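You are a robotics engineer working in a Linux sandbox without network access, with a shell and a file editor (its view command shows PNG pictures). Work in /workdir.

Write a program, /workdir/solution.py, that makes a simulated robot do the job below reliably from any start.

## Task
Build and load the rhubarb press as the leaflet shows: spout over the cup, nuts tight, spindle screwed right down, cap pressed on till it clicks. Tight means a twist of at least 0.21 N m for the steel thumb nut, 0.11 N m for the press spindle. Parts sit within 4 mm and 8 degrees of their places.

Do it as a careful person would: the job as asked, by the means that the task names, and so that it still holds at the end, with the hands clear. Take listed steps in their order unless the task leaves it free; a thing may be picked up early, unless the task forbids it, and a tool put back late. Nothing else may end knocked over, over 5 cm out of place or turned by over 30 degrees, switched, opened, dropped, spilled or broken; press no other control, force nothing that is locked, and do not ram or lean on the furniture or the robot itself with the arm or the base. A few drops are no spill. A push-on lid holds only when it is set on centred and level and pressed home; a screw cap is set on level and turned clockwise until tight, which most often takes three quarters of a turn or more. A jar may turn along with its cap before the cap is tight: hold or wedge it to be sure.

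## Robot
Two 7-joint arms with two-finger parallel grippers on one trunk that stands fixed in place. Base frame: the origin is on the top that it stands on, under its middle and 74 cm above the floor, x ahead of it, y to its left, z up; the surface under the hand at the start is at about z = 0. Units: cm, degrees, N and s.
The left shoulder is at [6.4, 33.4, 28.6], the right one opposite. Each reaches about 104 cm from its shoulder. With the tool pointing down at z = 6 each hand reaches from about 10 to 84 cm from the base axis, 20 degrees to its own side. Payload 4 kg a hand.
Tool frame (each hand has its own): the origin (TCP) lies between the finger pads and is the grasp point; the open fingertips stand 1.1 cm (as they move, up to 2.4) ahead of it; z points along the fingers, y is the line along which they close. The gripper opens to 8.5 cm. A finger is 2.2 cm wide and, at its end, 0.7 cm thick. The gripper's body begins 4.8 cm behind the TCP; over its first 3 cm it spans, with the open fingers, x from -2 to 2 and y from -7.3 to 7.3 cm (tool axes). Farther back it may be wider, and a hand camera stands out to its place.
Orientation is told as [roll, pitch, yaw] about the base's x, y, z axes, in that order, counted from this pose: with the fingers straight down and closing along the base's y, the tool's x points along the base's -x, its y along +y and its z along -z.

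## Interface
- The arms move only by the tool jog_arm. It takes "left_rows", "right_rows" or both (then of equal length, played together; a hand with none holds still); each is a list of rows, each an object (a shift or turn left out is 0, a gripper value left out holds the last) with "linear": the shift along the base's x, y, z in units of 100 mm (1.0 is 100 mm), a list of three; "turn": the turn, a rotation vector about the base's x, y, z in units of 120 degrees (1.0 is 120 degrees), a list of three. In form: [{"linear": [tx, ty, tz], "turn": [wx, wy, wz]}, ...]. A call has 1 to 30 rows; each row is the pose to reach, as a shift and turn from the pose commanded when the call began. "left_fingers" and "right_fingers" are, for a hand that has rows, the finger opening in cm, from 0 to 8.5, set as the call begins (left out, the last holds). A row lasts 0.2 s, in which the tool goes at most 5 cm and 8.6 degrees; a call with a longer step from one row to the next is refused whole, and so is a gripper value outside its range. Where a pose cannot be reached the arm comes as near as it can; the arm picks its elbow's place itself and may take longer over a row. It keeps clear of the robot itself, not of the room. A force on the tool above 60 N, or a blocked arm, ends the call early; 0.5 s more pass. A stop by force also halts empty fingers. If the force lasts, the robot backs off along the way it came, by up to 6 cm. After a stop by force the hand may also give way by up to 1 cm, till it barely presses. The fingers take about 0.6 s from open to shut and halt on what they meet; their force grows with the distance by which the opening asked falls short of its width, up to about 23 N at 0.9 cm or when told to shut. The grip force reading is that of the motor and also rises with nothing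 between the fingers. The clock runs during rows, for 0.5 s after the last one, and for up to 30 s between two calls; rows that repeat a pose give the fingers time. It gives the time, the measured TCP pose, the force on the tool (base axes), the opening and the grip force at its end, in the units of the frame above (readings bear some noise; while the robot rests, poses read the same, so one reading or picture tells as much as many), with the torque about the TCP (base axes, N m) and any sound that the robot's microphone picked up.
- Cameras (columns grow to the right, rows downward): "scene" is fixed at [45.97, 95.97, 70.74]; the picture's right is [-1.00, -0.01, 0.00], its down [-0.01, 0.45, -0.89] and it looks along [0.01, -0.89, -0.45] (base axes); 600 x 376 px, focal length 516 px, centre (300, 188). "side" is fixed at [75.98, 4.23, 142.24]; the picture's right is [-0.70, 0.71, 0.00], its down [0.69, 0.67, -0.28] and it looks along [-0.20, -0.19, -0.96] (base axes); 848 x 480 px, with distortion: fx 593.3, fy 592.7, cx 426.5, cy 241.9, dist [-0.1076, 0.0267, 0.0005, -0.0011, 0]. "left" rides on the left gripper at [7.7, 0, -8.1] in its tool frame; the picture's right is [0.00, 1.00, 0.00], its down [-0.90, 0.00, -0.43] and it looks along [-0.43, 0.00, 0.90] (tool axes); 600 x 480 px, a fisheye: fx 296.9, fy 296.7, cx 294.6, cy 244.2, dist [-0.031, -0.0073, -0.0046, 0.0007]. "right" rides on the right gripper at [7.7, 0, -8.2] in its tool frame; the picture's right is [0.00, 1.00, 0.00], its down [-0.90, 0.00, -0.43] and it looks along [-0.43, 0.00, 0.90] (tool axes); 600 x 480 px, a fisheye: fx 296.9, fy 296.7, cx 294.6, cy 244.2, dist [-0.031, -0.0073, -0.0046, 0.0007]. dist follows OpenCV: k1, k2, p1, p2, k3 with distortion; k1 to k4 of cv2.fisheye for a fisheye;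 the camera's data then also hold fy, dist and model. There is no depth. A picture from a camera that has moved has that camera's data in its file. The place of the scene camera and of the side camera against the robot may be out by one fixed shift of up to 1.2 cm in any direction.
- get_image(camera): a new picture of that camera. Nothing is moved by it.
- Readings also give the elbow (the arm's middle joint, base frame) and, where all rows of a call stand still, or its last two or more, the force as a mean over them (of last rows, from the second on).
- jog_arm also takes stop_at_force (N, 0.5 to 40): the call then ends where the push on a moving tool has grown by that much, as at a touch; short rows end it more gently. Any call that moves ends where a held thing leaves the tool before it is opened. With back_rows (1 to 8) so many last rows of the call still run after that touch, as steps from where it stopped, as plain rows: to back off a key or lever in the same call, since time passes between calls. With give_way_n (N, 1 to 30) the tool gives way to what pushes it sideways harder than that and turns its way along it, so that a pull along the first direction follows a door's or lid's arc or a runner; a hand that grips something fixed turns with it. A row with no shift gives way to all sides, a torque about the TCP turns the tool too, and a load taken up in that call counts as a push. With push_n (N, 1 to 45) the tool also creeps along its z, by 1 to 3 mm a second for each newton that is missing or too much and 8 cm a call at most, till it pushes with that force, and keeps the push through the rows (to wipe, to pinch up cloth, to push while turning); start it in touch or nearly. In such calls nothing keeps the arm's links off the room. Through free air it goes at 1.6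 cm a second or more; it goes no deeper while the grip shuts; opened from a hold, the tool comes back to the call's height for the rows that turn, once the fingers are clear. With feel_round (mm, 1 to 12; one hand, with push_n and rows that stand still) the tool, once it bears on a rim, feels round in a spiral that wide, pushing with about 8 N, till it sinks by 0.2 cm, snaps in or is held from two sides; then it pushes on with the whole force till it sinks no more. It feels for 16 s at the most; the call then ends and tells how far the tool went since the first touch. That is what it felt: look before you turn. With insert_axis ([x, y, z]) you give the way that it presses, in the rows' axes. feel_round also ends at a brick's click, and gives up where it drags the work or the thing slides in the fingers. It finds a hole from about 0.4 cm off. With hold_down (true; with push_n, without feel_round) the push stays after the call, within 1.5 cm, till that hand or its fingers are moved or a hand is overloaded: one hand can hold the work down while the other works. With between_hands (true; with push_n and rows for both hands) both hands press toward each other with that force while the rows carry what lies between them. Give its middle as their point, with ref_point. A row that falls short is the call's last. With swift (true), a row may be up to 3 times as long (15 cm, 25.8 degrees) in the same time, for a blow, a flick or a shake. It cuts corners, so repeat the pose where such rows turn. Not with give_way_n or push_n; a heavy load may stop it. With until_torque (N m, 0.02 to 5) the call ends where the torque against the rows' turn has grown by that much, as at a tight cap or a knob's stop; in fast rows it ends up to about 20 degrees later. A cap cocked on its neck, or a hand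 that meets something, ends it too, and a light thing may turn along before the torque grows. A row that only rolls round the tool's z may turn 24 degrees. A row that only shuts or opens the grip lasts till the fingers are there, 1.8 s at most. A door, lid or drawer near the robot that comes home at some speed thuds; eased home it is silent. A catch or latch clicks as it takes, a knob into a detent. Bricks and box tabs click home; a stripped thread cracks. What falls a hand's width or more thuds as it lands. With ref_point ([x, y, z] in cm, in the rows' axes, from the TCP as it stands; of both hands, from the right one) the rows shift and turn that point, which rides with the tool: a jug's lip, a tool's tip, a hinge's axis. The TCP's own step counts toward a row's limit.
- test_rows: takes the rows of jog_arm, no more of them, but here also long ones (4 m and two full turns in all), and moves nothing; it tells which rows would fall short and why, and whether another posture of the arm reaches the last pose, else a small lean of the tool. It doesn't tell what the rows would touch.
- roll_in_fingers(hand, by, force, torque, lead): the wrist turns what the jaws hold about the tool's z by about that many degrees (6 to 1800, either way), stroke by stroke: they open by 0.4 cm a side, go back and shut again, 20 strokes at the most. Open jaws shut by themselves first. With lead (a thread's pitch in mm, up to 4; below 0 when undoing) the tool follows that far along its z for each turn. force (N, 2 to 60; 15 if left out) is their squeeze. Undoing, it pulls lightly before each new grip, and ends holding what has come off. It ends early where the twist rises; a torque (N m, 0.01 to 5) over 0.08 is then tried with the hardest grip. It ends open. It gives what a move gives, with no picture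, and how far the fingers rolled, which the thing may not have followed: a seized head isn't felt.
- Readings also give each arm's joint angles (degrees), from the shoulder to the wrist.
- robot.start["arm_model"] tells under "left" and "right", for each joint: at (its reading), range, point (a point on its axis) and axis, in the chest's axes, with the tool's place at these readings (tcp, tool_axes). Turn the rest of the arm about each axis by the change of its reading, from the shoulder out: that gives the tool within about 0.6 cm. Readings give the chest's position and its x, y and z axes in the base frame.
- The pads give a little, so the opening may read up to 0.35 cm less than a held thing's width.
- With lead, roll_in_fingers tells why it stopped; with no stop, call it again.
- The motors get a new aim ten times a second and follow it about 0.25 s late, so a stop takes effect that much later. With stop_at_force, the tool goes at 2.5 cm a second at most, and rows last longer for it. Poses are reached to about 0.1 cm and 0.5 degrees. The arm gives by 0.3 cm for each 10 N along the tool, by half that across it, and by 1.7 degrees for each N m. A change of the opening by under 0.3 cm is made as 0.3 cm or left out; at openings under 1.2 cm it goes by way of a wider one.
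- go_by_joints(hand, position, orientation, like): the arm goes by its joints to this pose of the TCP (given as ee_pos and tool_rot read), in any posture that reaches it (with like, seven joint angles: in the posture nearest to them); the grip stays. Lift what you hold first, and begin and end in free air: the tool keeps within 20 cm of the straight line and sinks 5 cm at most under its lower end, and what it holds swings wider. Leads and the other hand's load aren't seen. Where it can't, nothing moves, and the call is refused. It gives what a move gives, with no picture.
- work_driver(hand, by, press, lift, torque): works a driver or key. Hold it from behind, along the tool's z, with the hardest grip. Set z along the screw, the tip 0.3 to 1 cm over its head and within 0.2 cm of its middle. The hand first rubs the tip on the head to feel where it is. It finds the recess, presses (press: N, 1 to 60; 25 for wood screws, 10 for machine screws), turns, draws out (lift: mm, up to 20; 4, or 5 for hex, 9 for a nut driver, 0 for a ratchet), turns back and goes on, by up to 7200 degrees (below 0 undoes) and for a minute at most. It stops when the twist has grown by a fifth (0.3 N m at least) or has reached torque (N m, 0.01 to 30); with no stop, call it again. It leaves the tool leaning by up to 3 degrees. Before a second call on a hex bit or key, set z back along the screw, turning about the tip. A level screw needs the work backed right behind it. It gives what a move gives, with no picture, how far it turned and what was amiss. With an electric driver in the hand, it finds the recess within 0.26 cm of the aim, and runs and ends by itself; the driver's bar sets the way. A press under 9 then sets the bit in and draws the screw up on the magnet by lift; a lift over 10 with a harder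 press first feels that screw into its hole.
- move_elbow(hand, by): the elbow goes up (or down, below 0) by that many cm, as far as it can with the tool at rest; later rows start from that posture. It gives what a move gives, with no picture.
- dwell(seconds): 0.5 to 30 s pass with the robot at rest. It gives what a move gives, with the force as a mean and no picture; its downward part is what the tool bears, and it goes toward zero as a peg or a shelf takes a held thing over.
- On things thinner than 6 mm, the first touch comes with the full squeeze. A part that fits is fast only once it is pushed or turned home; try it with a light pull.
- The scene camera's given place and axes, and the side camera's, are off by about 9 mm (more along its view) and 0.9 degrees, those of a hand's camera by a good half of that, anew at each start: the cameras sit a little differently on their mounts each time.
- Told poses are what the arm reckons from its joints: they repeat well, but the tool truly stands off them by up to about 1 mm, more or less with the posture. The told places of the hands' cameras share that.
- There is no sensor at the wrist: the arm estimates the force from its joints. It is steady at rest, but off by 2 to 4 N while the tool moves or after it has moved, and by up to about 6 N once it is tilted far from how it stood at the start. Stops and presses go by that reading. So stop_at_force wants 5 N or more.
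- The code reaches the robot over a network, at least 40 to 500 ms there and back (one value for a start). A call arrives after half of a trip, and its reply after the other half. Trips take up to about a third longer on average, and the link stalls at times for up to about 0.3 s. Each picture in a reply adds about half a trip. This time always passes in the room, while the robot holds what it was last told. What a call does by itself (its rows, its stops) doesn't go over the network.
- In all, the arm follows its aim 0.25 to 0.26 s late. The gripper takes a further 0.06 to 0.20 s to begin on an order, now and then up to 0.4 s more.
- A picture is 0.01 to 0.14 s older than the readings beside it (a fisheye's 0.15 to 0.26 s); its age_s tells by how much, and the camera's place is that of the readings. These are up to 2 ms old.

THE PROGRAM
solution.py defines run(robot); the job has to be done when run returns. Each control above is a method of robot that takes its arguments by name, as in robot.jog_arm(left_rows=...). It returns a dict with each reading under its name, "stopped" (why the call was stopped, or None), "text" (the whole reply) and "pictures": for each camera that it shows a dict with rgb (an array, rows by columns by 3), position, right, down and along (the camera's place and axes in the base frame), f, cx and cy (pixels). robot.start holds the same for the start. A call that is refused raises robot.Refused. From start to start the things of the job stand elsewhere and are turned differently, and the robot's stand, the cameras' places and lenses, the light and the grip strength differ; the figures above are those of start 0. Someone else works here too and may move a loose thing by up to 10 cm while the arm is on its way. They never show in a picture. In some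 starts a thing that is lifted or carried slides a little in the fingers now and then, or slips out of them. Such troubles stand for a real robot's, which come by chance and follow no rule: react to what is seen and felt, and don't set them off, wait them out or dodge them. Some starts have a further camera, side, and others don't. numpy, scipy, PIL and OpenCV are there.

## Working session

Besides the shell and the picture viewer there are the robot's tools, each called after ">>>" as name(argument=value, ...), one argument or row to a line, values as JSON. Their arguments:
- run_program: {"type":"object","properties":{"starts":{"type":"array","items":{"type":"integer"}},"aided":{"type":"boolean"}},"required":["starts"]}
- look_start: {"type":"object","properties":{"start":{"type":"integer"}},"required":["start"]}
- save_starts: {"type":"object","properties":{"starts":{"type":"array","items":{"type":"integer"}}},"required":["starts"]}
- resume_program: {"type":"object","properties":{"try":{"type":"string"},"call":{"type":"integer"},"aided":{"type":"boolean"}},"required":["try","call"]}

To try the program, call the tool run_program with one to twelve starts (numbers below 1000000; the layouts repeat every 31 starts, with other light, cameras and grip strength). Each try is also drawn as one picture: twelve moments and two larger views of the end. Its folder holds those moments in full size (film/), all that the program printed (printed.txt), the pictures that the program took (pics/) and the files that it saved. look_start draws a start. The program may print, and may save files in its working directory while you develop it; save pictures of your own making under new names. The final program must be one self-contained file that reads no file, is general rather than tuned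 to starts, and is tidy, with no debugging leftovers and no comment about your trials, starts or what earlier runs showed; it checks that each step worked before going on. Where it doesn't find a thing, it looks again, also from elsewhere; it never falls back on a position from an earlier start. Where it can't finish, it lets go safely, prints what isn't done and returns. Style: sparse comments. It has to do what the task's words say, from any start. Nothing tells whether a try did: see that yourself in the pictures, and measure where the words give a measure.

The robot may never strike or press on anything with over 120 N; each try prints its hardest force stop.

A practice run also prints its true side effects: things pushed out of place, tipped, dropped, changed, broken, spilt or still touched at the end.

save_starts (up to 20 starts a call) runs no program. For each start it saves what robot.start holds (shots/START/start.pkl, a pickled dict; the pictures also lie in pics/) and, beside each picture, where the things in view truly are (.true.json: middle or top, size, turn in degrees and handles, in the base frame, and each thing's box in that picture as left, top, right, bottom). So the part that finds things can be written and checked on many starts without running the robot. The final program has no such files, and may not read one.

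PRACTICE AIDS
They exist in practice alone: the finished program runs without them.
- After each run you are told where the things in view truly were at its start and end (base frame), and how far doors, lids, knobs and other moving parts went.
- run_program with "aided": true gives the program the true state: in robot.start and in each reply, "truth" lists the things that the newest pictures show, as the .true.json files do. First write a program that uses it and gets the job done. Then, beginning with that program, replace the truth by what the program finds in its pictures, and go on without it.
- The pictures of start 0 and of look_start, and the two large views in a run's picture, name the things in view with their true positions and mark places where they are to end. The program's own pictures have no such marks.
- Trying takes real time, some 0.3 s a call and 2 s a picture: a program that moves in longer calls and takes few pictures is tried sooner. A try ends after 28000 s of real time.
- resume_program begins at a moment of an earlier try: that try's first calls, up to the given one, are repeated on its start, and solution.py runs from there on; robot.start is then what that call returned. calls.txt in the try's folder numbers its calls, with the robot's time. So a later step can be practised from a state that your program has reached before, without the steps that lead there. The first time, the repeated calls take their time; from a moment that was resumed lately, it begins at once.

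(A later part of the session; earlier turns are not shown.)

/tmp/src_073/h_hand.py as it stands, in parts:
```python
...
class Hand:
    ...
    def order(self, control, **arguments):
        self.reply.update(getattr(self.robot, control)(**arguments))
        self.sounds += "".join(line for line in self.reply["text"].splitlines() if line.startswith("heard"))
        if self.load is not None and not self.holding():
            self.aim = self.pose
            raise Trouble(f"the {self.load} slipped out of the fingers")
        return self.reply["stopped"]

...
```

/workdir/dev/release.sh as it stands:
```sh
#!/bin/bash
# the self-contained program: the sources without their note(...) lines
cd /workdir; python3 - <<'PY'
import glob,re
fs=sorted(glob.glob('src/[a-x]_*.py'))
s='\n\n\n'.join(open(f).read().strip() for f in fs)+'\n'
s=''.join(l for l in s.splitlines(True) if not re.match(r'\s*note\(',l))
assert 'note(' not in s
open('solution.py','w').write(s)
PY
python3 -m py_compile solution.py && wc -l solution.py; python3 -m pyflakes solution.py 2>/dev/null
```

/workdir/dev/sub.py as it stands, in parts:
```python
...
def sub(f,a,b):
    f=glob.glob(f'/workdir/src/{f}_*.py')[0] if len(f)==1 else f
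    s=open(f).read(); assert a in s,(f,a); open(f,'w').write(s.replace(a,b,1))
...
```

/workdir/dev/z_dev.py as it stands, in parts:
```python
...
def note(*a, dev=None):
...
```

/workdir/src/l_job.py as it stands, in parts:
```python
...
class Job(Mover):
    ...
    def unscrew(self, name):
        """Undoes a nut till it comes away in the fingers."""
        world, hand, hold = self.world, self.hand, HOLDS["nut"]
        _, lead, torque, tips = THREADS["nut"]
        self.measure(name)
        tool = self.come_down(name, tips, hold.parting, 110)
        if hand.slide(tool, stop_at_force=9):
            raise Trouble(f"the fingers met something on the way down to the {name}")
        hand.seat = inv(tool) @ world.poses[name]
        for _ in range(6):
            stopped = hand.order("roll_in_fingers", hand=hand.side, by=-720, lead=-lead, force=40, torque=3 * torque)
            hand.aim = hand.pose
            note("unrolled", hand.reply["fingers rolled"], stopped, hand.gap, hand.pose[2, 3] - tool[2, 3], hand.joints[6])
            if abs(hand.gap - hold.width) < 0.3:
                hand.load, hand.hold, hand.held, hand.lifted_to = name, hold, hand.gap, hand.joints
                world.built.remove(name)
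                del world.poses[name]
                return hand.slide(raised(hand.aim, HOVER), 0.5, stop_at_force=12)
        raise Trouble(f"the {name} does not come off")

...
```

View /workdir/pics/m1.png

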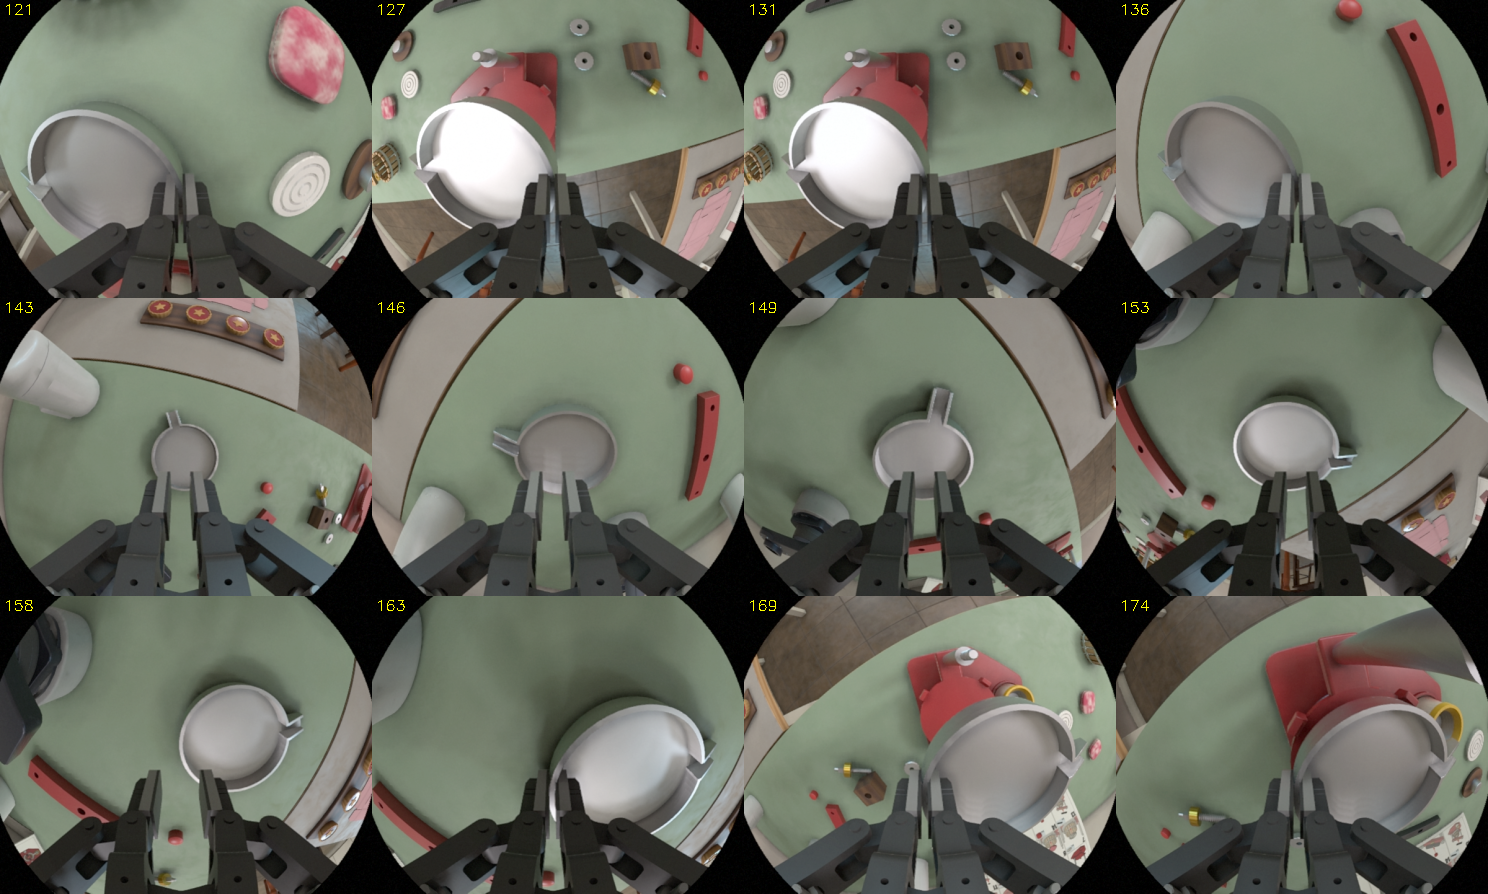

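```bash
cd /workdir && python3 - <<'PY'
import sys; sys.path.insert(0,'dev')
from sub import *
sub('l','''            stopped = hand.order("roll_in_fingers", hand=hand.side, by=-720''','''            hand.order("roll_in_fingers", hand=hand.side, by=-720''')
sub('l','''note("unrolled", hand.reply["fingers rolled"], stopped,''','''note("unrolled", hand.reply["fingers rolled"], hand.reply["stopped"],''')
PY
cat src/f_find.py | sed -n 12,330p
```

```text
LYING = resting("spindle", TILTS["spindle"][0])

# For each thing: the turns to try, and patches of its surface with their tones.
LOOKS = {
    "base": (range(0, 360, 4), [("red", np.vstack([ring(4, BED_Z, 6), spots([-8.5, 8.5], [-4, 4.5], [1]), spots([-2, 2], [-11.5], [1])]))]),
    "leaflet": (range(0, 360, 2), [("bench", spots([-19, -10, 0, 10, 19], [-1.5], [0])),
                                   ("thing", apply(LEAFLET_LEAN, spots([-20, -10, 0, 10, 20], [1.2, 5.6], [0]))),
                                   ("bench", spots([-22.5, 22.5], [0, 1], [0]))]),
    "cup": ([0], [("grey", ring(2.55, 3.6)), ("thing", ring(1.5, 3.6)), ("bench", ring(3.7, 3.6))]),
    "strainer": ([0], [("brass", ring(2.6, 2.5)), ("thing", ring(0.9, 2)), ("bench", ring(3.8, 2.5))]),
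    "pan": (range(0, 360, 5), [("grey", np.vstack([ring(4.6, 2, 8), ring(1.5, 2, 3)])), ("bench", ring(6.5, 2)),
                               ("thing", spots([-0.5, 0.5], [-6.3, -7.0, -7.7], [1.5]))]),
    "basket": (range(0, 22, 3), [("pine", ring(4.0, 5.8, 16)), ("bench", ring(5.4, 5.8))]),
    "bag": (range(0, 90, 6), [("pink", np.vstack([ring(2.0, 1.5, 8), ring(0.8, 1.5, 3)])), ("bench", ring(3.9, 1.5))]),
    "disc": ([0], [("pale", np.vstack([ring(2.4, 1, 8), ring(1.0, 1, 4)])), ("bench", ring(3.7, 1))]),
    "plate": ([0], [("walnut", ring(2.9, 1)), ("grey", ring(0.7, 2.8, 6)), ("bench", ring(4.4, 1))]),
    "beam": (range(0, 180, 2), [("red", spots([-9.3, -6, -2, 2, 6, 9.3], [-0.9, 0.9], [1.8])),
                                ("bench", np.vstack([spots([-8, 0, 8], [-2.7, 2.7], [1.8]), spots([-11, 11], [0], [1.8])]))]),
    "nut": ([0], [("grey", ring(0.95, 1.6, 8)), ("bench", ring(2.2, 1.6))]),
    "spindle": (range(0, 360, 6), [("brass", apply(LYING, spots([-1.0], [-0.6, 0, 0.6], [4.6, 5.0]))),
                                   ("thing", apply(LYING, spots([-0.3], [0], [0.7, 1.4, 2.1, 2.8, 6.3]))),
                                   ("bench", apply(LYING, spots([0], [-1.6, 1.6], [0.5, 2.0, 7.3])))]),
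    "handle": (range(0, 180, 3), [("black", spots([-4.5, -2, 2, 4.5], [-0.5, 0.5], [1.3])),
                                  ("bench", np.vstack([spots([-4, 0, 4], [-2, 2], [1.3]), spots([-6.2, 6.2], [0], [1.3])]))]),
    "cap": ([0], [("red", ring(0.6, 1.5, 6)), ("bench", ring(1.9, 1.5))]),
    "holder": (range(0, 90, 5), [("walnut", spots([-1.7, 1.7], [-1.7, 1.7], [4.5])), ("bench", ring(4.0, 4.5))]),
}


class Chart:
    """The bench from above, in layers of height, as several views show it."""

    def __init__(self, world, views, centre, half, step, skip=()):
        self.world, self.views, self.step, self.skip = world, views, step, skip
        axis = np.arange(-half, half, step)
        self.cells = np.dstack([*np.meshgrid(axis + centre[0], axis + centre[1]), np.zeros((len(axis),) * 2)])
        self.layers = {}

    def sights(self, z):
        """For each view, the pixels of a layer's cells and how much they tell."""
        if z not in self.layers:
            points, self.layers[z] = self.cells + UP * z, []
            for view in self.views:
                pixels = view.project(points)
                seen = view.inside(pixels)
                seen[seen] = ~self.world.hidden(view, points[seen], self.skip, grow=0.3)
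                weight = seen * (view.pose[2, 3] - z) ** 2 * 2500 ** 2 / ((points - view.pose[:3, 3]) ** 2 @ np.ones(3)) ** 3
                self.layers[z].append((view, np.int16(16 * np.clip(pixels, 0, 2000)), np.float16(weight)))
        return ((view, np.float32(pixels) / 16, np.float32(weight)) for view, pixels, weight in self.layers[z])

    def layer(self, z, tone):
        """Likeness to a tone, or for None the edges as complex numbers of twice their angle."""
        if (z, tone) not in self.layers:
            total, weights = (0.003 if tone else 0), 0.01
            for view, pixels, weight in self.sights(z):
                if tone:
                    value = likeness(view.sample(pixels, view.tones), tone)
                else:
                    image = view.sample(pixels, view.soft)
                    dx, dy = (cv2.Sobel(image, -1, *d) / (8 * view.level) for d in ((1, 0), (0, 1)))
                    xx, yy, xy = (cv2.GaussianBlur(v.sum(-1), (0, 0), 0.6) for v in (dx * dx, dy * dy, dx * dy))
                    value = (yy - xx - 2j * xy) / (xx + yy + 0.05 ** 2)
                total, weights = total + weight * value, weights + weight
            self.layers[z, tone] = (total / weights).ravel().astype(np.float32 if tone else np.complex64)
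        return self.layers[z, tone]

    def gather(self, seeds, points, tone):
        offsets = np.round(points[:, :2] / self.step).astype(int) @ [1, len(self.cells)]
        return np.array([self.layer(round(2 * z) / 2, tone).take(seeds + offset, mode="clip") for offset, z in zip(offsets, points[:, 2])])

    def bench(self):
        """Cells that show bare bench, and cells within its outline."""
        bare = self.layer(0, "bench").reshape(self.cells.shape[:2]) > 0.5
        labels = ndimage.label(ndimage.binary_opening(bare, iterations=3))[0]
        broad = (np.bincount(labels.ravel()) * self.step ** 2 > 120)[labels] & (labels > 0)
        top = np.zeros(bare.shape, np.uint8)
        if broad.any():
            cv2.fillConvexPoly(top, cv2.convexHull(np.argwhere(broad)[:, ::-1]), 1)
        return bare & (top > 0), top > 0

    def blots(self, name, most=3):
        """Places with a patch of a thing's tone and size, the plainest and most central first."""
        size, cells = SHAPES[kind_of(name)].reach, self.cells.reshape(-1, 3)
        layer = np.maximum(self.layer(min(round(size) / 2, 2), tone_of(name)).reshape(self.cells.shape[:2]) - 0.3, 0)
        score = ndimage.gaussian_filter(layer, 0.45 * size / self.step) - ndimage.gaussian_filter(layer, 1.2 * size / self.step)
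        peaks = np.flatnonzero((score > 0.04) & (score == ndimage.maximum_filter(score, int(2 * size / self.step))))
        merit = score.flat[peaks] * np.exp(-np.linalg.norm(cells[peaks] - cells.mean(0), axis=1) / 20)
        return [spot for spot in cells[peaks[np.argsort(-merit)]] if not crowded(self.world, name, frame(spot), alike=True)][:most]

    def search(self, kind, allowed=None, most=6):
        """The likeliest resting poses of a kind of thing, as (score, pose)."""
        turns, patches = LOOKS[kind]
        rest = LYING if kind == "spindle" else np.eye(4)
        edges = SHAPES[kind].edges_from(apply(inv(rest), UP * 200))
        points, ways = apply(rest, edges[:, :3]), edges[:, 3:] @ rest[:3, :3].T
        plain = (points[:, 2] < 6.2) & (np.abs(ways[:, 2]) < 0.92) & ((kind != "spindle") | (edges[:, 5] > 0.9))
        points, ways = points[plain], unit(ways[plain, :2]) @ [1, 1j]
        best, yaws = np.zeros(self.cells.shape[:2]), np.zeros(self.cells.shape[:2])
        for yaw in turns:
            R, seeds, score = rot("z", yaw).T, np.arange(best.size) if allowed is None else np.flatnonzero(allowed), 1.0
            for tone, patch in patches:
                share = self.gather(seeds, patch @ R, tone).mean(0)
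                score = score * (np.minimum(0.3 + share, 1) if tone == "bench" else share)
                seeds, score = seeds[score > 0.25], score[score > 0.25]
            if len(seeds):
                turned = np.conj(ways * np.exp(1j * math.radians(yaw)))[:, None] ** 2
                score = score * (self.gather(seeds, points @ R, None) * turned).real.mean(0)
                better = score > best.flat[seeds]
                best.flat[seeds[better]], yaws.flat[seeds[better]] = score[better], yaw
        peaks = np.flatnonzero((best > 0.03) & (best == ndimage.maximum_filter(best, int(3 / self.step))))
        peaks = peaks[np.argsort(-best.flat[peaks])][:most]
        return [(best.flat[i], flat(*self.cells.reshape(-1, 3)[i], yaws.flat[i]) @ rest) for i in peaks]


def best_views(world, name, pose, views):
    """The three views that show most of a thing from nearest by."""
    points = apply(pose, SHAPES[kind_of(name)].cloud)

    def merit(view):
        seen = view.inside(view.project(points)) & ~world.hidden(view, points, [name])
        return seen.mean() / np.linalg.norm(view.pose[:3, 3] - pose[:3, 3])

    return sorted(views, key=merit)[-3:]


def fit_resting(world, name, pose, views, reaches=(4, 3, 2, 1.5), loose=False):
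    """Pose of a thing that keeps its height and tilt unless it is loose, and how well the pictures bear it out."""
    def moved(x):
        return frame(middle) @ twist(x[:6]) @ frame(-middle) @ pose

    middle = apply(pose, UP * SHAPES[kind_of(name)].middle[2])
    turn = 0.1 if len(LOOKS[kind_of(name)][0]) > 1 or abs(pose[2, 2]) < 0.99 else 0
    views = best_views(world, name, pose, views)
    sights = [Sight(v, SHAPES[kind_of(name)], lambda x, v=v, i=i: inv(v.pose) @ shifted(moved(x), [*x[6 + 2 * i:8 + 2 * i], 0]),
                    functools.partial(world.hidden, skip=[name])) for i, v in enumerate(views)]
    fit = Fit(sights, [1, 1, loose, 0.15 * loose, 0.15 * loose, turn] + [0.1 * (len(views) > 1)] * 2 * len(views), reaches)
    return moved(fit.x), fit


def hole_shows(pose, views):
    """Evidence that the dark hole in the cap's underside lies where a pose has it."""
    evidence = 0
    for view in views:
        if unit(pose[:3, 3] - view.pose[:3, 3]) @ pose[:3, 2] > 0.3:
            middle, around = (view.sample(view.project(apply(pose, points)), view.rgb).sum(1)
                              for points in (np.vstack([ring(0.1, 0), ring(0.25, 0)]), ring(0.75, 0)))
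            evidence += 150 * (np.clip(1 - np.percentile(middle, 25) / np.percentile(around, 30), 0, 0.3) - 0.12)
    return evidence


def lowest(name, pose):
    return apply(pose, SHAPES[kind_of(name)].cloud)[:, 2].min()


def reversed_cap(pose):
    """The cap's pose with its ends swapped."""
    swapped = pose @ frame(1.45 * UP, rot("y", 180))
    return swapped if on_its_side(pose) else raised(swapped, lowest("cap", pose) - lowest("cap", swapped))


def lies_firm(world, name, pose):
    """Whether a thing at this pose neither sinks into the bench nor floats."""
    cloud = apply(pose, SHAPES[kind_of(name)].cloud)
    gaps = [shape.distance(apply(inv(at), cloud)).min() for shape, at in world.things([name])]
    return lowest(name, pose) > -0.3 and min(lowest(name, pose), *gaps) < 0.6


def leaning(name, pose):
    """Poses like this one in which a thing is propped up on one side."""
    middle = middle_of(name, pose)
    poses = [frame(middle) @ twist([0, 0, 0, *axis]) @ frame(-middle) @ pose for axis in np.vstack([ring(0.2, 0, 6), ring(0.45, 0, 8)])]
    return [raised(pose, -lowest(name, pose)) for pose in poses]


def likeliest_rest(world, name, spot, views):
    """How a thing lies at about this spot, on the bench or on something else, or None if it doesn't."""
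    kind = kind_of(name)
    shape, offsets = SHAPES[kind], [(0, 0, 0), *ring(0.35 * SHAPES[kind].reach, 0, 5)]

    def rated(start, loose):
        pose, fit = fit_resting(world, name, start, views, (12, 8, 5, 3, 2, 1.5), loose)
        share = tone_share(world, views, name, apply(pose, 0.85 * shape.cloud + 0.15 * shape.middle), tone_of(name))
        return min(fit.evidence, share * fit.evidence) - 500 * (loose and not lies_firm(world, name, pose)), pose, fit.support

    def likeliest(starts, loose=False):
        return max((rated(start, loose) for start in starts), key=lambda found: found[0])

    def lying(rest, places, step):
        yaws = range(0, 360, 15 * step) if on_its_side(rest) and kind in TILTS else LOOKS[kind][0][::step * step]
        return [flat(*place[:2], 0, yaw) @ rest for place in places for yaw in yaws]

    rests = [resting(kind, tilt) for tilt in TILTS.get(kind, [0])] + ([resting(kind, 90, "x")] if kind in BARS else [])
    rough = likeliest(start for rest in rests for start in lying(rest, spot + offsets, 2))
    level = [likeliest(lying(rest, [apply(rough[1], UP * shape.middle[2])], 1)) for rest in rests]
    if kind in BARS:
        level = [likeliest(pose @ flat(along, 0) for along in np.linspace(-0.5, 0.5, 11) * shape.reach) for _, pose, _ in level]
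    starts = []
    for _, pose, _ in level:
        centred = shifted(pose, (spot - middle_of(name, pose)) * [1, 1, 0])
        starts += leaning(name, pose) + leaning(name, centred) + [shifted(centred, offset + UP * dz) for offset in offsets for dz in (0.9, 1.8, 2.7)]
    free = likeliest(starts, loose=True)[1]
    faces = [free @ frame(shape.middle) @ frame(axes=rot("y", flip)) @ frame(-shape.middle) for flip in ((0, 180) if kind in TILTS else [0])]
    free = likeliest((shifted(face, offset) for face in faces for offset in [0, 0.6 * UP, -0.6 * UP, *ring(0.6, 0.3, 4)]), loose=True)
    merit, pose, support = max([rough, *level], key=lambda found: found[0])
    note("rests", name, support, [round(f[0]) for f in level], "free", free[2], round(free[0]), lean_of(free[1]), lowest(name, free[1]), middle_of(name, free[1]))
    if free[0] > max(1.3 * merit, 0) + 10:
        merit, pose, support = free[0], raised(free[1], max(-lowest(name, free[1]), 0)), free[2]
        if kind in TILTS:
            pose = frame(pose[:3, 3], rot("z", heading(pose[:3, 2])) @ rot("y", lean_of(pose)))
    if kind == "cap" and hole_shows(reversed_cap(pose), views) > hole_shows(pose, views):
        pose = fit_resting(world, name, reversed_cap(pose), views)[0]
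    return pose if merit > 10 * len(views) and support > 0.42 and not crowded(world, name, pose, alike=True) else None


def calibrate(world, views, camera, mount, rolled=()):
    """The hand camera's true seat, and the base's pose if it shows, from views of the base and of the fingers.

    The rolled views differ by the last joint alone, so they share the arm's error."""
    base, shape = world.poses["base"], SHAPES["base"]
    hidden = functools.partial(world.hidden, skip=["base"])
    sights = []
    for view in views:
        sight = Sight(view, shape, lambda x, v=view: inv(v.pose) @ base @ twist(x), hidden)
        sight.match(np.zeros(6), 1)
        if sight.share > 0.3:
            fit = Fit([sight], [1, 1, 0.6, 0.012, 0.012, 0.05], (10, 8, 6, 4, 3, 2, 1.5))
            sights += [sight] if fit.support > 0.5 else []
    for i, sight in enumerate(sights):
        sight.where = lambda x, v=sight.view, i=i: inv(v.told @ mount @ twist(x[:6]) @ twist(x[12 + 6 * i:18 + 6 * i])) @ base @ twist(x[6:12])
    spread = [0.6] * 3 + [0.008] * 3 + [2, 2, 0, 0, 0, 0.1]
    for sight in sights:
        spread += [0.004, 0.004, 0.004, 0, 0, 0] if sight.view in rolled else [0.05, 0.05, 0.1, 0.001, 0.001, 0.001]
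    x = Fit(sights, spread, (30, 10, 4, 2), matched=True).x if sights else np.zeros(12)
    still = copy.copy(views[-1])
    still.light = np.mean([v.light for v in views if v.gap == still.gap], 0)
    fingers = Sight(still, finger_shape(still.gap), lambda dx: inv(camera @ mount @ twist(x[:6] + dx)))
    starts = [[*d, 0, 0, 0] for d in itertools.product((-0.2, 0, 0.2), (-0.3, -0.15, 0, 0.15, 0.3), (-0.4, 0, 0.4))]
    tries = [Fit([fingers], [1, 1, 1, 0, 0, 0.01], (3, 2, 1.5), start) for start in starts]
    fingers.match(max(tries, key=lambda fit: fit.support).x, 1.5)
    fingers.where = lambda x: inv(camera @ mount @ twist(x[:6]))
    fit = Fit(sights + [fingers], spread, (10, 4, 2, 1.5), x, matched=True)
    return mount @ twist(fit.x[:6]), base @ twist(fit.x[6:12]) if sights else None


NAMES = "leaflet beam pan basket disc plate strainer bag1 bag2 cup holder handle spindle nut1 nut2 cap".split()
LEAST = {"base": 0.04, "basket": 0.1, "spindle": 0.06, "handle": 0.12, "cap": 0.13, "holder": 0.1}


def tone_of(name):
    return LOOKS[kind_of(name)][1][0][0]


def middle_of(name, pose):
    return apply(pose, SHAPES[kind_of(name)].middle)


def footprint(name, pose):
    return cv2.convexHull(np.float32(apply(pose, SHAPES[kind_of(name)].cloud)[:, :2]))


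def crowded(world, name, pose, alike=False):
    """Whether the middle of a thing at this pose lies on another's ground, or with alike on that of one of its own tone."""
    middle = tuple(middle_of(name, pose)[:2])
    others = [other for other in world.poses if other != name and (name != "base" or other not in world.built)]
    return any(cv2.pointPolygonTest(footprint(other, world.poses[other]), middle, True) > -0.3 for other in others
               if not alike or other == "leaflet" or tone_of(other) == tone_of(name))


def find(world, chart, name, allowed=None):
    """The best resting pose for a thing in a chart that no other thing takes, or None."""
    kind, found = kind_of(name), []
    if kind == "spindle" and "holder" in world.poses:
        upright = world.poses["holder"] @ flat(0, 0, 0.4)
        pose, fit = fit_resting(world, name, upright, chart.views, (3, 2, 1.5))
        if tone_share(world, chart.views, name, apply(upright, ring(1.1, 5.5)), "brass") > 0.4:
            return pose
    for score, pose in chart.search(kind, allowed):
        if score > LEAST.get(kind, 0.2) and not crowded(world, name, pose):
            poses = [pose @ inv(LYING) @ resting(kind, tilt) for tilt in TILTS[kind]] if kind == "spindle" else [pose]
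            pose, fit = max((fit_resting(world, name, pose, chart.views) for pose in poses), key=lambda f: f[1].support - lean_of(f[0]) / 250)
            if fit.support > 0.35 and score * fit.support > LEAST.get(kind, 0.2) and not (kind == "nut" and is_brass(world, chart.views, name, pose)):
                found.append((score * fit.support, pose))
    return max(found, key=lambda f: f[0])[1] if found else None


def tone_share(world, views, name, points, tone):
    """How much of what the views show of these points has that tone."""
    shares = []
    for view in views:
        pixels = view.project(points)
        seen = view.inside(pixels) & ~world.hidden(view, points, [name])
        shares += list(likeness(view.sample(pixels, view.tones), tone)[seen])
    return sum(shares) / (len(shares) + 0.5)


def is_brass(world, views, name, pose):
    """A glare can make a brass nut look white, but not from every side."""
    return any(tone_share(world, [v], name, apply(pose, ring(r, 1.6)), "brass") > 0.2 for v in views for r in (0.9, 1.45))


def likely_places(world, views):
    """Places where the base may stand, the likeliest first: broad red patches with bench around, then the open bench."""
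    chart = Chart(world, views, (45, 0), 80, 1.0)
    red, bench = (chart.layer(z, tone).reshape(chart.cells.shape[:2]) for z, tone in ((3, "red"), (0, "bench")))
    cells, bench, places = chart.cells.reshape(-1, 3), ndimage.gaussian_filter(bench, 14, mode="constant"), []
    inland = (ndimage.distance_transform_edt(chart.bench()[1]) > 15).ravel() & (cells[:, 0] > 20) & (np.linalg.norm(cells, axis=1) < 90)
    for score, least, count in (((ndimage.gaussian_filter(red, 5) * bench).ravel(), 0.01, 2), (bench.ravel() * inland, 0.1, 5)):
        while len(places) < count:
            if places:
                score = score * (distances(cells, places).min(1) > 25) * inland
            if score.max() < least:
                break
            places.append(cells[score.argmax()])
    return places
```

```bash
cd /workdir && dev/release.sh; python3 dev/lint.py; grep -n "#" solution.py | grep -v -- "-----" | cut -c1-170; grep -n -i -E "open\(|pickle|import os|start ?[0-9]|trial|debug|truth" solution.py; cp solution.py /tmp/release_074.py; rm -rf /tmp/src_074; cp -r src /tmp/src_074
cat > dev/verify.py <<'EOF'
import sys,re,numpy as np
# verify.py < pasted 'truly, at the end' lines : offsets of each part from its place
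Z={'juice cup':[2.8],'juice strainer':[4.1],'juice pan':[6.7],'press basket':[8.9],'rhubarb pulp bag':[6.9,9.6],'drain disc':[8.2],'press plate':[11.9],'press beam':[16.7],'steel thumb nut':[18.4],'press spindle':[17.4],'press handle':[19.7],'spindle cap':[21.2]}
for line in sys.stdin:
    it=re.findall(r'([a-z ]+) middle \[([^\]]*)\], turned (-?[\d.]+)',line)
    if not it: continue
    T=[(n.strip(),np.array(eval(p)),float(y)) for n,p,y in it]
    _,b,yaw=[t for t in T if t[0]=='press base'][0]; a=np.radians(yaw); R=np.array([[np.cos(a),-np.sin(a)],[np.sin(a),np.cos(a)]]); o=b[:2]+R@[0,3.5]
    out=[]
    for n,p,y in T:
        if n not in Z: continue
        l=R.T@(p[:2]-o); goal={'juice cup':(0,-9.45),'juice strainer':(0,-9.45),'juice pan':(0,-1.35),'steel thumb nut':(8.3*np.sign(l[0]),0)}.get(n,(0,0))
        per={'juice pan':360,'press beam':180,'rhubarb pulp bag':90,'press basket':22.5}.get(n)
        out.append((np.linalg.norm(l-goal),min(abs(p[2]-z) for z in Z[n]),abs((y-yaw+per/2)%per-per/2) if per else 0,n))
    w=max(out); print(len(out),'parts; worst xy %.2f (%s), z %.2f, turn %.0f'%(w[0],w[3],max(o[1] for o in out),max(o[2] for o in out)))
EOF
ls runs/073_start163
```

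```text
2396 solution.py
default never given plan_path margin
default never given __init__ half
default never given __init__ power
default never given __init__ bend
default never given blots most
default never given reachable most
long lines 0 150
115:        self.low[1] = -20  # the elbow stays near the shoulder till the walls are known
480:# The tilts at which a fallen thing comes to rest.
483:BARS = ("beam", "handle")  # these may come to stand on a narrow side
621:# For each thing: the turns to try, and patches of its surface with their tones.
1329:# A lying spindle whose collar is hemmed in can be moved by its square, by its thread or end to end; an upturned plate by its rim.
1391:        depth = min(deepest(hold.height - hold.lowest, pitch), 0.42 if kind == "bag" else 1.6)  # a bag let go from a deep grip tumbles
1612:    rise: float = HOVER  # heights that it is carried in at, aimed from and let go from
1615:    plumb: float = 90  # greatest pitch of the grip
1616:    roll: float = 0  # room that the wrist needs
1617:    host: object = None  # the part that it goes on or into, with so much play, keyed to it or not
1620:    rings: int = 1  # of taps that seek the way in
1621:    leeway: float = 0.27  # how far off it may end, sideways and in height
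1875:        elif place.drop:  # the fingers don't fit into the basket: they stop just over its rim
2042:# In the leaflet's order; nuts, spindle and cap are placed where their threads or snap begin.
2060:# How far a part screws down, its lead in mm, the twist to give it, and the fingertips' height over its foot.
2111:        if fit.support < (0.45 if name == "beam" else 0.3) or share < 0.15:  # the beam is as red as the base beneath it
2296:            self.astray[hand.load] = hand.pose @ hand.seat  # it has caught on the press
2393:    except Exception as trouble:  # whatever went wrong, the hand still has to let go and get clear
calls.txt
film
film.png
pics
printed.txt
solution.py
```

>>> run_program(
  starts=[169,170,171,172,173,174],
)

```text
start 169: the program ran to its end; ended at 1700 s after 588 calls; force stops 0; side effects: none; picture: runs/074_start169/film.png
truly, at the start (base frame, cm): press base middle [41.0, 46.3, 9.2], turned -48.0 degrees; juice cup middle [16.4, 40.0, 1.8], turned 34.0 degrees; juice strainer middle [25.7, 54.6, 1.3], turned -90.0 degrees; juice pan middle [49.0, 65.4, 1.1], turned -143.0 degrees; press basket middle [55.7, 79.2, 2.9], turned -94.0 degrees; rhubarb pulp bag middle [81.1, 58.8, 0.9], turned 171.0 degrees; drain disc middle [66.6, 73.4, 0.5], turned 156.0 degrees; rhubarb pulp bag middle [58.0, 52.1, 0.9], turned 111.0 degrees; press plate middle [69.9, 49.7, 1.4], turned -48.0 degrees; press beam middle [24.8, 8.8, 0.9], turned -60.0 degrees; press handle middle [23.0, 22.6, 0.7], turned -42.0 degrees; steel thumb nut middle [31.5, 26.6, 0.8], turned 85.0 degrees; steel thumb nut middle [47.3, 28.6, 0.8], turned -33.0 degrees; press spindle middle [25.8, 38.6, 4.2], turned -136.0 degrees; spindle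 cap middle [22.5, 34.1, 0.9], turned -80.0 degrees; rhubarb press leaflet middle [62.7, 16.0, 13.3], turned -148.0 degrees
truly, at the end (base frame, cm): press base middle [41.0, 46.3, 9.2], turned -48.0 degrees; juice cup middle [36.6, 42.4, 2.8], turned -75.0 degrees; juice strainer middle [36.6, 42.5, 4.1], turned -78.0 degrees; juice pan middle [42.7, 47.8, 6.7], turned -49.0 degrees; press basket middle [43.6, 48.6, 8.9], turned -138.0 degrees; rhubarb pulp bag middle [43.6, 48.7, 6.9], turned 132.0 degrees; drain disc middle [43.6, 48.5, 8.2], turned 171.0 degrees; rhubarb pulp bag middle [43.5, 48.5, 9.6], turned 131.0 degrees; press plate middle [43.8, 48.7, 11.9], turned -81.0 degrees; press beam middle [43.6, 48.6, 16.7], turned -49.0 degrees; press handle middle [43.6, 48.6, 19.7], turned 45.0 degrees; steel thumb nut middle [49.2, 42.4, 18.4], turned 176.0 degrees; steel thumb nut middle [38.1, 54.8, 18.4], turned -21.0 degrees; press spindle middle [43.6, 48.6, 17.4], turned 45.0 degrees; spindle cap middle [43.6, 48.6, 21.2], turned -70.0 degrees
cup: the cup does not sit right
bag1: the bag1 slipped out of the fingers
spindle: the spindle slipped out of the fingers
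the press is built and loaded

start 170: the program ran to its end; ended at 1414 s after 523 calls; force stops 0; side effects: none; picture: runs/074_start170/film.png
truly, at the start (base frame, cm): press base middle [35.3, -64.1, 9.2], turned -11.0 degrees; juice cup middle [52.7, -55.9, 1.8], turned -70.0 degrees; juice strainer middle [22.6, -37.4, 1.3], turned 115.0 degrees; juice pan middle [43.3, -87.4, 1.1], turned 156.0 degrees; press basket middle [48.0, -103.8, 2.9], turned -172.0 degrees; rhubarb pulp bag middle [30.5, -89.9, 0.9], turned 75.0 degrees; drain disc middle [17.2, -82.4, 0.5], turned -18.0 degrees; rhubarb pulp bag middle [32.0, -101.9, 0.9], turned 25.0 degrees; press plate middle [14.4, -96.1, 1.4], turned 32.0 degrees; press beam middle [17.9, -23.3, 0.9], turned 171.0 degrees; press handle middle [19.3, -70.6, 0.7], turned -82.0 degrees; steel thumb nut middle [24.8, -47.5, 0.8], turned 20.0 degrees; steel thumb nut middle [34.0, -49.6, 0.8], turned 98.0 degrees; press spindle middle [43.7, -45.5, 1.4], turned -29.0 degrees; spindle cap middle [35.1, -28.1, 0.9], turned -38.0 degrees; spindle holder middle [35.0, -38.0, 2.3], turned 90.0 degrees
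truly, at the end (base frame, cm): press base middle [35.3, -64.1, 9.2], turned -11.0 degrees; juice cup middle [34.2, -70.0, 2.8], turned -111.0 degrees; juice strainer middle [34.3, -70.0, 4.1], turned 29.0 degrees; juice pan middle [35.8, -61.9, 6.7], turned -12.0 degrees; press basket middle [36.0, -60.6, 8.9], turned 147.0 degrees; rhubarb pulp bag middle [36.1, -60.7, 9.6], turned 79.0 degrees; drain disc middle [36.1, -60.7, 8.2], turned 49.0 degrees; rhubarb pulp bag middle [36.0, -60.6, 6.9], turned 78.0 degrees; press plate middle [36.1, -60.7, 11.9], turned 111.0 degrees; press beam middle [36.1, -60.6, 16.7], turned 169.0 degrees; press handle middle [36.1, -60.7, 19.7], turned -95.0 degrees; steel thumb nut middle [27.8, -59.1, 18.4], turned 1.0 degrees; steel thumb nut middle [44.1, -62.3, 18.4], turned 25.0 degrees; press spindle middle [36.1, -60.6, 17.4], turned 174.0 degrees; spindle cap middle [36.1, -60.6, 21.2], turned -154.0 degrees
the press is built and loaded

start 171: the program ran to its end; ended at 1440 s after 532 calls; force stops 0; side effects: none; picture: runs/074_start171/film.png
truly, at the start (base frame, cm): press base middle [53.9, -34.7, 9.2], turned 138.0 degrees; juice cup middle [58.4, -17.0, 1.8], turned 45.0 degrees; juice strainer middle [12.5, -13.5, 1.3], turned 92.0 degrees; juice pan middle [75.3, -41.0, 1.1], turned 137.0 degrees; press basket middle [91.5, -51.5, 2.9], turned 146.0 degrees; rhubarb pulp bag middle [68.0, -71.4, 0.9], turned 84.0 degrees; drain disc middle [78.8, -58.4, 0.5], turned 68.0 degrees; rhubarb pulp bag middle [58.4, -57.5, 0.9], turned 39.0 degrees; press plate middle [42.0, -47.5, 1.4], turned 175.0 degrees; press beam middle [28.9, 0.2, 0.9], turned 40.0 degrees; press handle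 middle [50.5, -10.0, 0.7], turned 165.0 degrees; steel thumb nut middle [34.2, -23.6, 0.8], turned 136.0 degrees; steel thumb nut middle [35.0, -32.3, 0.8], turned 50.0 degrees; press spindle middle [42.9, -17.3, 1.4], turned -82.0 degrees; spindle cap middle [39.3, 1.3, 0.9], turned -113.0 degrees; rhubarb press leaflet middle [33.2, -63.3, 13.3], turned 137.0 degrees
truly, at the end (base frame, cm): press base middle [53.9, -34.7, 9.2], turned 138.0 degrees; juice cup middle [57.9, -30.2, 2.8], turned -42.0 degrees; juice strainer middle [58.0, -30.1, 4.1], turned 95.0 degrees; juice pan middle [52.5, -36.3, 6.7], turned 138.0 degrees; press basket middle [51.6, -37.1, 8.9], turned 140.0 degrees; rhubarb pulp bag middle [51.7, -37.3, 9.6], turned 138.0 degrees; drain disc middle [51.5, -37.2, 8.2], turned 143.0 degrees; rhubarb pulp bag middle [51.6, -37.3, 6.9], turned 48.0 degrees; press plate middle [51.7, -37.2, 11.9], turned -152.0 degrees; press beam middle [51.5, -37.3, 16.7], turned -42.0 degrees; press handle middle [51.6, -37.2, 19.7], turned 116.0 degrees; steel thumb nut middle [45.4, -31.7, 18.4], turned 53.0 degrees; steel thumb nut middle [57.8, -42.8, 18.4], turned -61.0 degrees; press spindle middle [51.5, -37.3, 17.4], turned 115.0 degrees; spindle cap middle [51.5, -37.3, 21.2], turned -140.0 degrees
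the press is built and loaded

start 172: the program ran to its end; ended at 1512 s after 600 calls; force stops 0; side effects: none; picture: runs/074_start172/film.png
truly, at the start (base frame, cm): press base middle [51.8, -36.8, 9.2], turned -46.0 degrees; juice cup middle [56.5, -18.3, 1.8], turned 151.0 degrees; juice strainer middle [17.5, -34.1, 1.3], turned 65.0 degrees; juice pan middle [76.1, -41.0, 1.1], turned 137.0 degrees; press basket middle [81.4, -55.9, 2.9], turned 136.0 degrees; rhubarb pulp bag middle [67.7, -30.5, 0.9], turned -21.0 degrees; drain disc middle [72.8, -74.1, 0.5], turned 49.0 degrees; rhubarb pulp bag middle [56.8, -53.4, 0.9], turned 48.0 degrees; press plate middle [61.0, -64.7, 1.4], turned 96.0 degrees; press beam middle [24.7, -7.9, 0.9], turned 135.0 degrees; press handle middle [33.0, -30.7, 0.7], turned -55.0 degrees; steel thumb nut middle [43.0, -21.5, 0.8], turned 125.0 degrees; steel thumb nut middle [34.9, -41.6, 0.8], turned -177.0 degrees; press spindle middle [45.9, -15.4, 4.2], turned 145.0 degrees; spindle cap middle [38.7, 3.2, 0.9], turned 7.0 degrees; rhubarb press leaflet middle [36.4, -64.5, 13.3], turned 136.0 degrees
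truly, at the end (base frame, cm): press base middle [51.8, -36.8, 9.2], turned -46.0 degrees; juice cup middle [47.5, -40.9, 2.8], turned 60.0 degrees; juice strainer middle [47.6, -40.9, 4.1], turned 3.0 degrees; juice pan middle [53.4, -35.3, 6.7], turned -46.0 degrees; press basket middle [54.3, -34.4, 8.9], turned 112.0 degrees; rhubarb pulp bag middle [54.3, -34.4, 9.6], turned -47.0 degrees; drain disc middle [54.4, -34.3, 8.2], turned 46.0 degrees; rhubarb pulp bag middle [54.4, -34.4, 6.9], turned 43.0 degrees; press plate middle [54.4, -34.4, 11.9], turned 139.0 degrees; press beam middle [54.4, -34.5, 16.7], turned 134.0 degrees; press handle middle [54.4, -34.5, 19.7], turned -58.0 degrees; steel thumb nut middle [48.6, -28.4, 18.4], turned 55.0 degrees; steel thumb nut middle [60.1, -40.4, 18.4], turned 103.0 degrees; press spindle middle [54.4, -34.5, 17.4], turned 121.0 degrees; spindle cap middle [54.4, -34.5, 21.2], turned -70.0 degrees
nut1: the fingers got no proper hold of the nut1
nut1: not where they were: nut1
nut1: the thread of the nut1 has not caught
the press is built and loaded

start 173: the program ran to its end; ended at 1425 s after 537 calls; force stops 0; side effects: none; picture: runs/074_start173/film.png
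truly, at the start (base frame, cm): press base middle [51.5, -33.5, 9.2], turned 142.0 degrees; juice cup middle [60.1, -16.9, 1.8], turned -133.0 degrees; juice strainer middle [27.8, 3.1, 1.3], turned -113.0 degrees; juice pan middle [69.7, -46.8, 1.1], turned 128.0 degrees; press basket middle [86.6, -51.0, 2.9], turned -27.0 degrees; rhubarb pulp bag middle [57.2, -54.6, 0.9], turned 157.0 degrees; drain disc middle [78.4, -58.9, 0.5], turned 54.0 degrees; rhubarb pulp bag middle [64.6, -67.4, 0.9], turned -129.0 degrees; press plate middle [45.8, -50.2, 1.4], turned -42.0 degrees; press beam middle [17.9, -14.4, 0.9], turned 170.0 degrees; press handle middle [22.5, -38.5, 0.7], turned -4.0 degrees; steel thumb nut middle [52.4, -9.2, 0.8], turned -51.0 degrees; steel thumb nut middle [44.9, -12.7, 0.8], turned -149.0 degrees; press spindle middle [36.4, -11.5, 1.4], turned 168.0 degrees; spindle cap middle [34.9, -2.0, 0.9], turned 79.0 degrees; rhubarb press leaflet middle [38.1, -68.9, 13.3], turned 145.0 degrees
truly, at the end (base frame, cm): press base middle [51.5, -33.5, 9.2], turned 142.0 degrees; juice cup middle [55.2, -28.8, 2.8], turned -141.0 degrees; juice strainer middle [55.2, -28.8, 4.1], turned -166.0 degrees; juice pan middle [50.2, -35.2, 6.7], turned 143.0 degrees; press basket middle [49.3, -36.2, 8.9], turned 29.0 degrees; rhubarb pulp bag middle [49.4, -36.2, 6.9], turned 143.0 degrees; drain disc middle [49.4, -36.2, 8.2], turned 45.0 degrees; rhubarb pulp bag middle [49.4, -36.3, 9.6], turned -128.0 degrees; press plate middle [49.4, -36.3, 11.9], turned -5.0 degrees; press beam middle [49.4, -36.3, 16.7], turned 142.0 degrees; press handle middle [49.4, -36.3, 19.7], turned 55.0 degrees; steel thumb nut middle [42.9, -31.1, 18.4], turned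 -81.0 degrees; steel thumb nut middle [55.9, -41.3, 18.4], turned 166.0 degrees; press spindle middle [49.4, -36.3, 17.4], turned 145.0 degrees; spindle cap middle [49.4, -36.3, 21.2], turned 102.0 degrees
the press is built and loaded

start 174: the program ran to its end; ended at 1472 s after 541 calls; force stops 0; side effects: none; picture: runs/074_start174/film.png
truly, at the start (base frame, cm): press base middle [45.9, -27.6, 9.2], turned -36.0 degrees; juice cup middle [57.1, -9.6, 1.8], turned -90.0 degrees; juice strainer middle [42.2, 3.6, 1.3], turned -48.0 degrees; juice pan middle [67.8, -35.0, 1.1], turned 134.0 degrees; press basket middle [75.9, -48.4, 2.9], turned 143.0 degrees; rhubarb pulp bag middle [55.4, -41.6, 0.9], turned 133.0 degrees; drain disc middle [68.4, -64.6, 0.5], turned 134.0 degrees; rhubarb pulp bag middle [35.4, -40.3, 0.9], turned -120.0 degrees; press plate middle [56.3, -55.1, 1.4], turned -9.0 degrees; press beam middle [11.9, -16.9, 0.9], turned 21.0 degrees; press handle middle [23.1, -30.5, 0.7], turned -32.0 degrees; steel thumb nut middle [37.2, -11.9, 0.8], turned 3.0 degrees; steel thumb nut middle [27.9, -19.0, 0.8], turned 155.0 degrees; press spindle middle [45.3, -5.2, 1.4], turned -73.0 degrees; spindle cap middle [23.1, -2.6, 0.9], turned -164.0 degrees; rhubarb press leaflet middle [24.0, -56.9, 13.3], turned 146.0 degrees
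truly, at the end (base frame, cm): press base middle [45.9, -27.6, 9.2], turned -36.0 degrees; juice cup middle [42.4, -32.5, 2.8], turned -81.0 degrees; juice strainer middle [42.5, -32.5, 4.1], turned -129.0 degrees; juice pan middle [47.3, -25.9, 6.7], turned -35.0 degrees; press basket middle [48.0, -24.8, 8.9], turned -147.0 degrees; rhubarb pulp bag middle [48.1, -24.9, 9.6], turned 144.0 degrees; drain disc middle [48.0, -24.8, 8.2], turned 113.0 degrees; rhubarb pulp bag middle [48.0, -24.8, 6.9], turned -126.0 degrees; press plate middle [47.9, -24.8, 11.9], turned 1.0 degrees; press beam middle [47.9, -24.9, 16.7], turned -36.0 degrees; press handle middle [47.9, -24.9, 19.7], turned -36.0 degrees; steel thumb nut middle [54.7, -29.7, 18.4], turned -56.0 degrees; steel thumb nut middle [41.2, -19.9, 18.4], turned 88.0 degrees; press spindle middle [47.9, -24.9, 17.4], turned 145.0 degrees; spindle cap middle [47.9, -24.9, 21.2], turned -125.0 degrees
plate: the plate slipped out of the fingers
the press is built and loaded
```

```bash
cd /workdir && python3 dev/verify.py <<'EOF'
: press base middle [41.0, 46.3, 9.2], turned -48.0 degrees; juice cup middle [36.6, 42.4, 2.8], turned -75.0 degrees; juice strainer middle [36.6, 42.5, 4.1], turned -78.0 degrees; juice pan middle [42.7, 47.8, 6.7], turned -49.0 degrees; press basket middle [43.6, 48.6, 8.9], turned -138.0 degrees; rhubarb pulp bag middle [43.6, 48.7, 6.9], turned 132.0 degrees; drain disc middle [43.6, 48.5, 8.2], turned 171.0 degrees; rhubarb pulp bag middle [43.5, 48.5, 9.6], turned 131.0 degrees; press plate middle [43.8, 48.7, 11.9], turned -81.0 degrees; press beam middle [43.6, 48.6, 16.7], turned -49.0 degrees; press handle middle [43.6, 48.6, 19.7], turned 45.0 degrees; steel thumb nut middle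 [49.2, 42.4, 18.4], turned 176.0 degrees; steel thumb nut middle [38.1, 54.8, 18.4], turned -21.0 degrees; press spindle middle [43.6, 48.6, 17.4], turned 45.0 degrees; spindle cap middle [43.6, 48.6, 21.2], turned -70.0 degrees
: press base middle [35.3, -64.1, 9.2], turned -11.0 degrees; juice cup middle [34.2, -70.0, 2.8], turned -111.0 degrees; juice strainer middle [34.3, -70.0, 4.1], turned 29.0 degrees; juice pan middle [35.8, -61.9, 6.7], turned -12.0 degrees; press basket middle [36.0, -60.6, 8.9], turned 147.0 degrees; rhubarb pulp bag middle [36.1, -60.7, 9.6], turned 79.0 degrees; drain disc middle [36.1, -60.7, 8.2], turned 49.0 degrees; rhubarb pulp bag middle [36.0, -60.6, 6.9], turned 78.0 degrees; press plate middle [36.1, -60.7, 11.9], turned 111.0 degrees; press beam middle [36.1, -60.6, 16.7], turned 169.0 degrees; press handle middle [36.1, -60.7, 19.7], turned -95.0 degrees; steel thumb nut middle [27.8, -59.1, 18.4], turned 1.0 degrees; steel thumb nut middle [44.1, -62.3, 18.4], turned 25.0 degrees; press spindle middle [36.1, -60.6, 17.4], turned 174.0 degrees; spindle cap middle [36.1, -60.6, 21.2], turned -154.0 degrees
: press base middle [53.9, -34.7, 9.2], turned 138.0 degrees; juice cup middle [57.9, -30.2, 2.8], turned -42.0 degrees; juice strainer middle [58.0, -30.1, 4.1], turned 95.0 degrees; juice pan middle [52.5, -36.3, 6.7], turned 138.0 degrees; press basket middle [51.6, -37.1, 8.9], turned 140.0 degrees; rhubarb pulp bag middle [51.7, -37.3, 9.6], turned 138.0 degrees; drain disc middle [51.5, -37.2, 8.2], turned 143.0 degrees; rhubarb pulp bag middle [51.6, -37.3, 6.9], turned 48.0 degrees; press plate middle [51.7, -37.2, 11.9], turned -152.0 degrees; press beam middle [51.5, -37.3, 16.7], turned -42.0 degrees; press handle middle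 [51.6, -37.2, 19.7], turned 116.0 degrees; steel thumb nut middle [45.4, -31.7, 18.4], turned 53.0 degrees; steel thumb nut middle [57.8, -42.8, 18.4], turned -61.0 degrees; press spindle middle [51.5, -37.3, 17.4], turned 115.0 degrees; spindle cap middle [51.5, -37.3, 21.2], turned -140.0 degrees
: press base middle [51.8, -36.8, 9.2], turned -46.0 degrees; juice cup middle [47.5, -40.9, 2.8], turned 60.0 degrees; juice strainer middle [47.6, -40.9, 4.1], turned 3.0 degrees; juice pan middle [53.4, -35.3, 6.7], turned -46.0 degrees; press basket middle [54.3, -34.4, 8.9], turned 112.0 degrees; rhubarb pulp bag middle [54.3, -34.4, 9.6], turned -47.0 degrees; drain disc middle [54.4, -34.3, 8.2], turned 46.0 degrees; rhubarb pulp bag middle [54.4, -34.4, 6.9], turned 43.0 degrees; press plate middle [54.4, -34.4, 11.9], turned 139.0 degrees; press beam middle [54.4, -34.5, 16.7], turned 134.0 degrees; press handle middle [54.4, -34.5, 19.7], turned -58.0 degrees; steel thumb nut middle [48.6, -28.4, 18.4], turned 55.0 degrees; steel thumb nut middle [60.1, -40.4, 18.4], turned 103.0 degrees; press spindle middle [54.4, -34.5, 17.4], turned 121.0 degrees; spindle cap middle [54.4, -34.5, 21.2], turned -70.0 degrees
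: press base middle [51.5, -33.5, 9.2], turned 142.0 degrees; juice cup middle [55.2, -28.8, 2.8], turned -141.0 degrees; juice strainer middle [55.2, -28.8, 4.1], turned -166.0 degrees; juice pan middle [50.2, -35.2, 6.7], turned 143.0 degrees; press basket middle [49.3, -36.2, 8.9], turned 29.0 degrees; rhubarb pulp bag middle [49.4, -36.2, 6.9], turned 143.0 degrees; drain disc middle [49.4, -36.2, 8.2], turned 45.0 degrees; rhubarb pulp bag middle [49.4, -36.3, 9.6], turned -128.0 degrees; press plate middle [49.4, -36.3, 11.9], turned -5.0 degrees; press beam middle [49.4, -36.3, 16.7], turned 142.0 degrees; press handle middle [49.4, -36.3, 19.7], turned 55.0 degrees; steel thumb nut middle [42.9, -31.1, 18.4], turned -81.0 degrees; steel thumb nut middle [55.9, -41.3, 18.4], turned 166.0 degrees; press spindle middle [49.4, -36.3, 17.4], turned 145.0 degrees; spindle cap middle [49.4, -36.3, 21.2], turned 102.0 degrees
: press base middle [45.9, -27.6, 9.2], turned -36.0 degrees; juice cup middle [42.4, -32.5, 2.8], turned -81.0 degrees; juice strainer middle [42.5, -32.5, 4.1], turned -129.0 degrees; juice pan middle [47.3, -25.9, 6.7], turned -35.0 degrees; press basket middle [48.0, -24.8, 8.9], turned -147.0 degrees; rhubarb pulp bag middle [48.1, -24.9, 9.6], turned 144.0 degrees; drain disc middle [48.0, -24.8, 8.2], turned 113.0 degrees; rhubarb pulp bag middle [48.0, -24.8, 6.9], turned -126.0 degrees; press plate middle [47.9, -24.8, 11.9], turned 1.0 degrees; press beam middle [47.9, -24.9, 16.7], turned -36.0 degrees; press handle middle [47.9, -24.9, 19.7], turned -36.0 degrees; steel thumb nut middle [54.7, -29.7, 18.4], turned -56.0 degrees; steel thumb nut middle [41.2, -19.9, 18.4], turned 88.0 degrees; press spindle middle [47.9, -24.9, 17.4], turned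 145.0 degrees; spindle cap middle [47.9, -24.9, 21.2], turned -125.0 degrees
EOF
```

```text
14 parts; worst xy 0.21 (press plate), z 0.00, turn 1
14 parts; worst xy 0.15 (juice strainer), z 0.00, turn 1
14 parts; worst xy 0.21 (juice strainer), z 0.00, turn 2
14 parts; worst xy 0.15 (spindle cap), z 0.00, turn 1
14 parts; worst xy 0.11 (steel thumb nut), z 0.00, turn 1
14 parts; worst xy 0.19 (rhubarb pulp bag), z 0.00, turn 2
```

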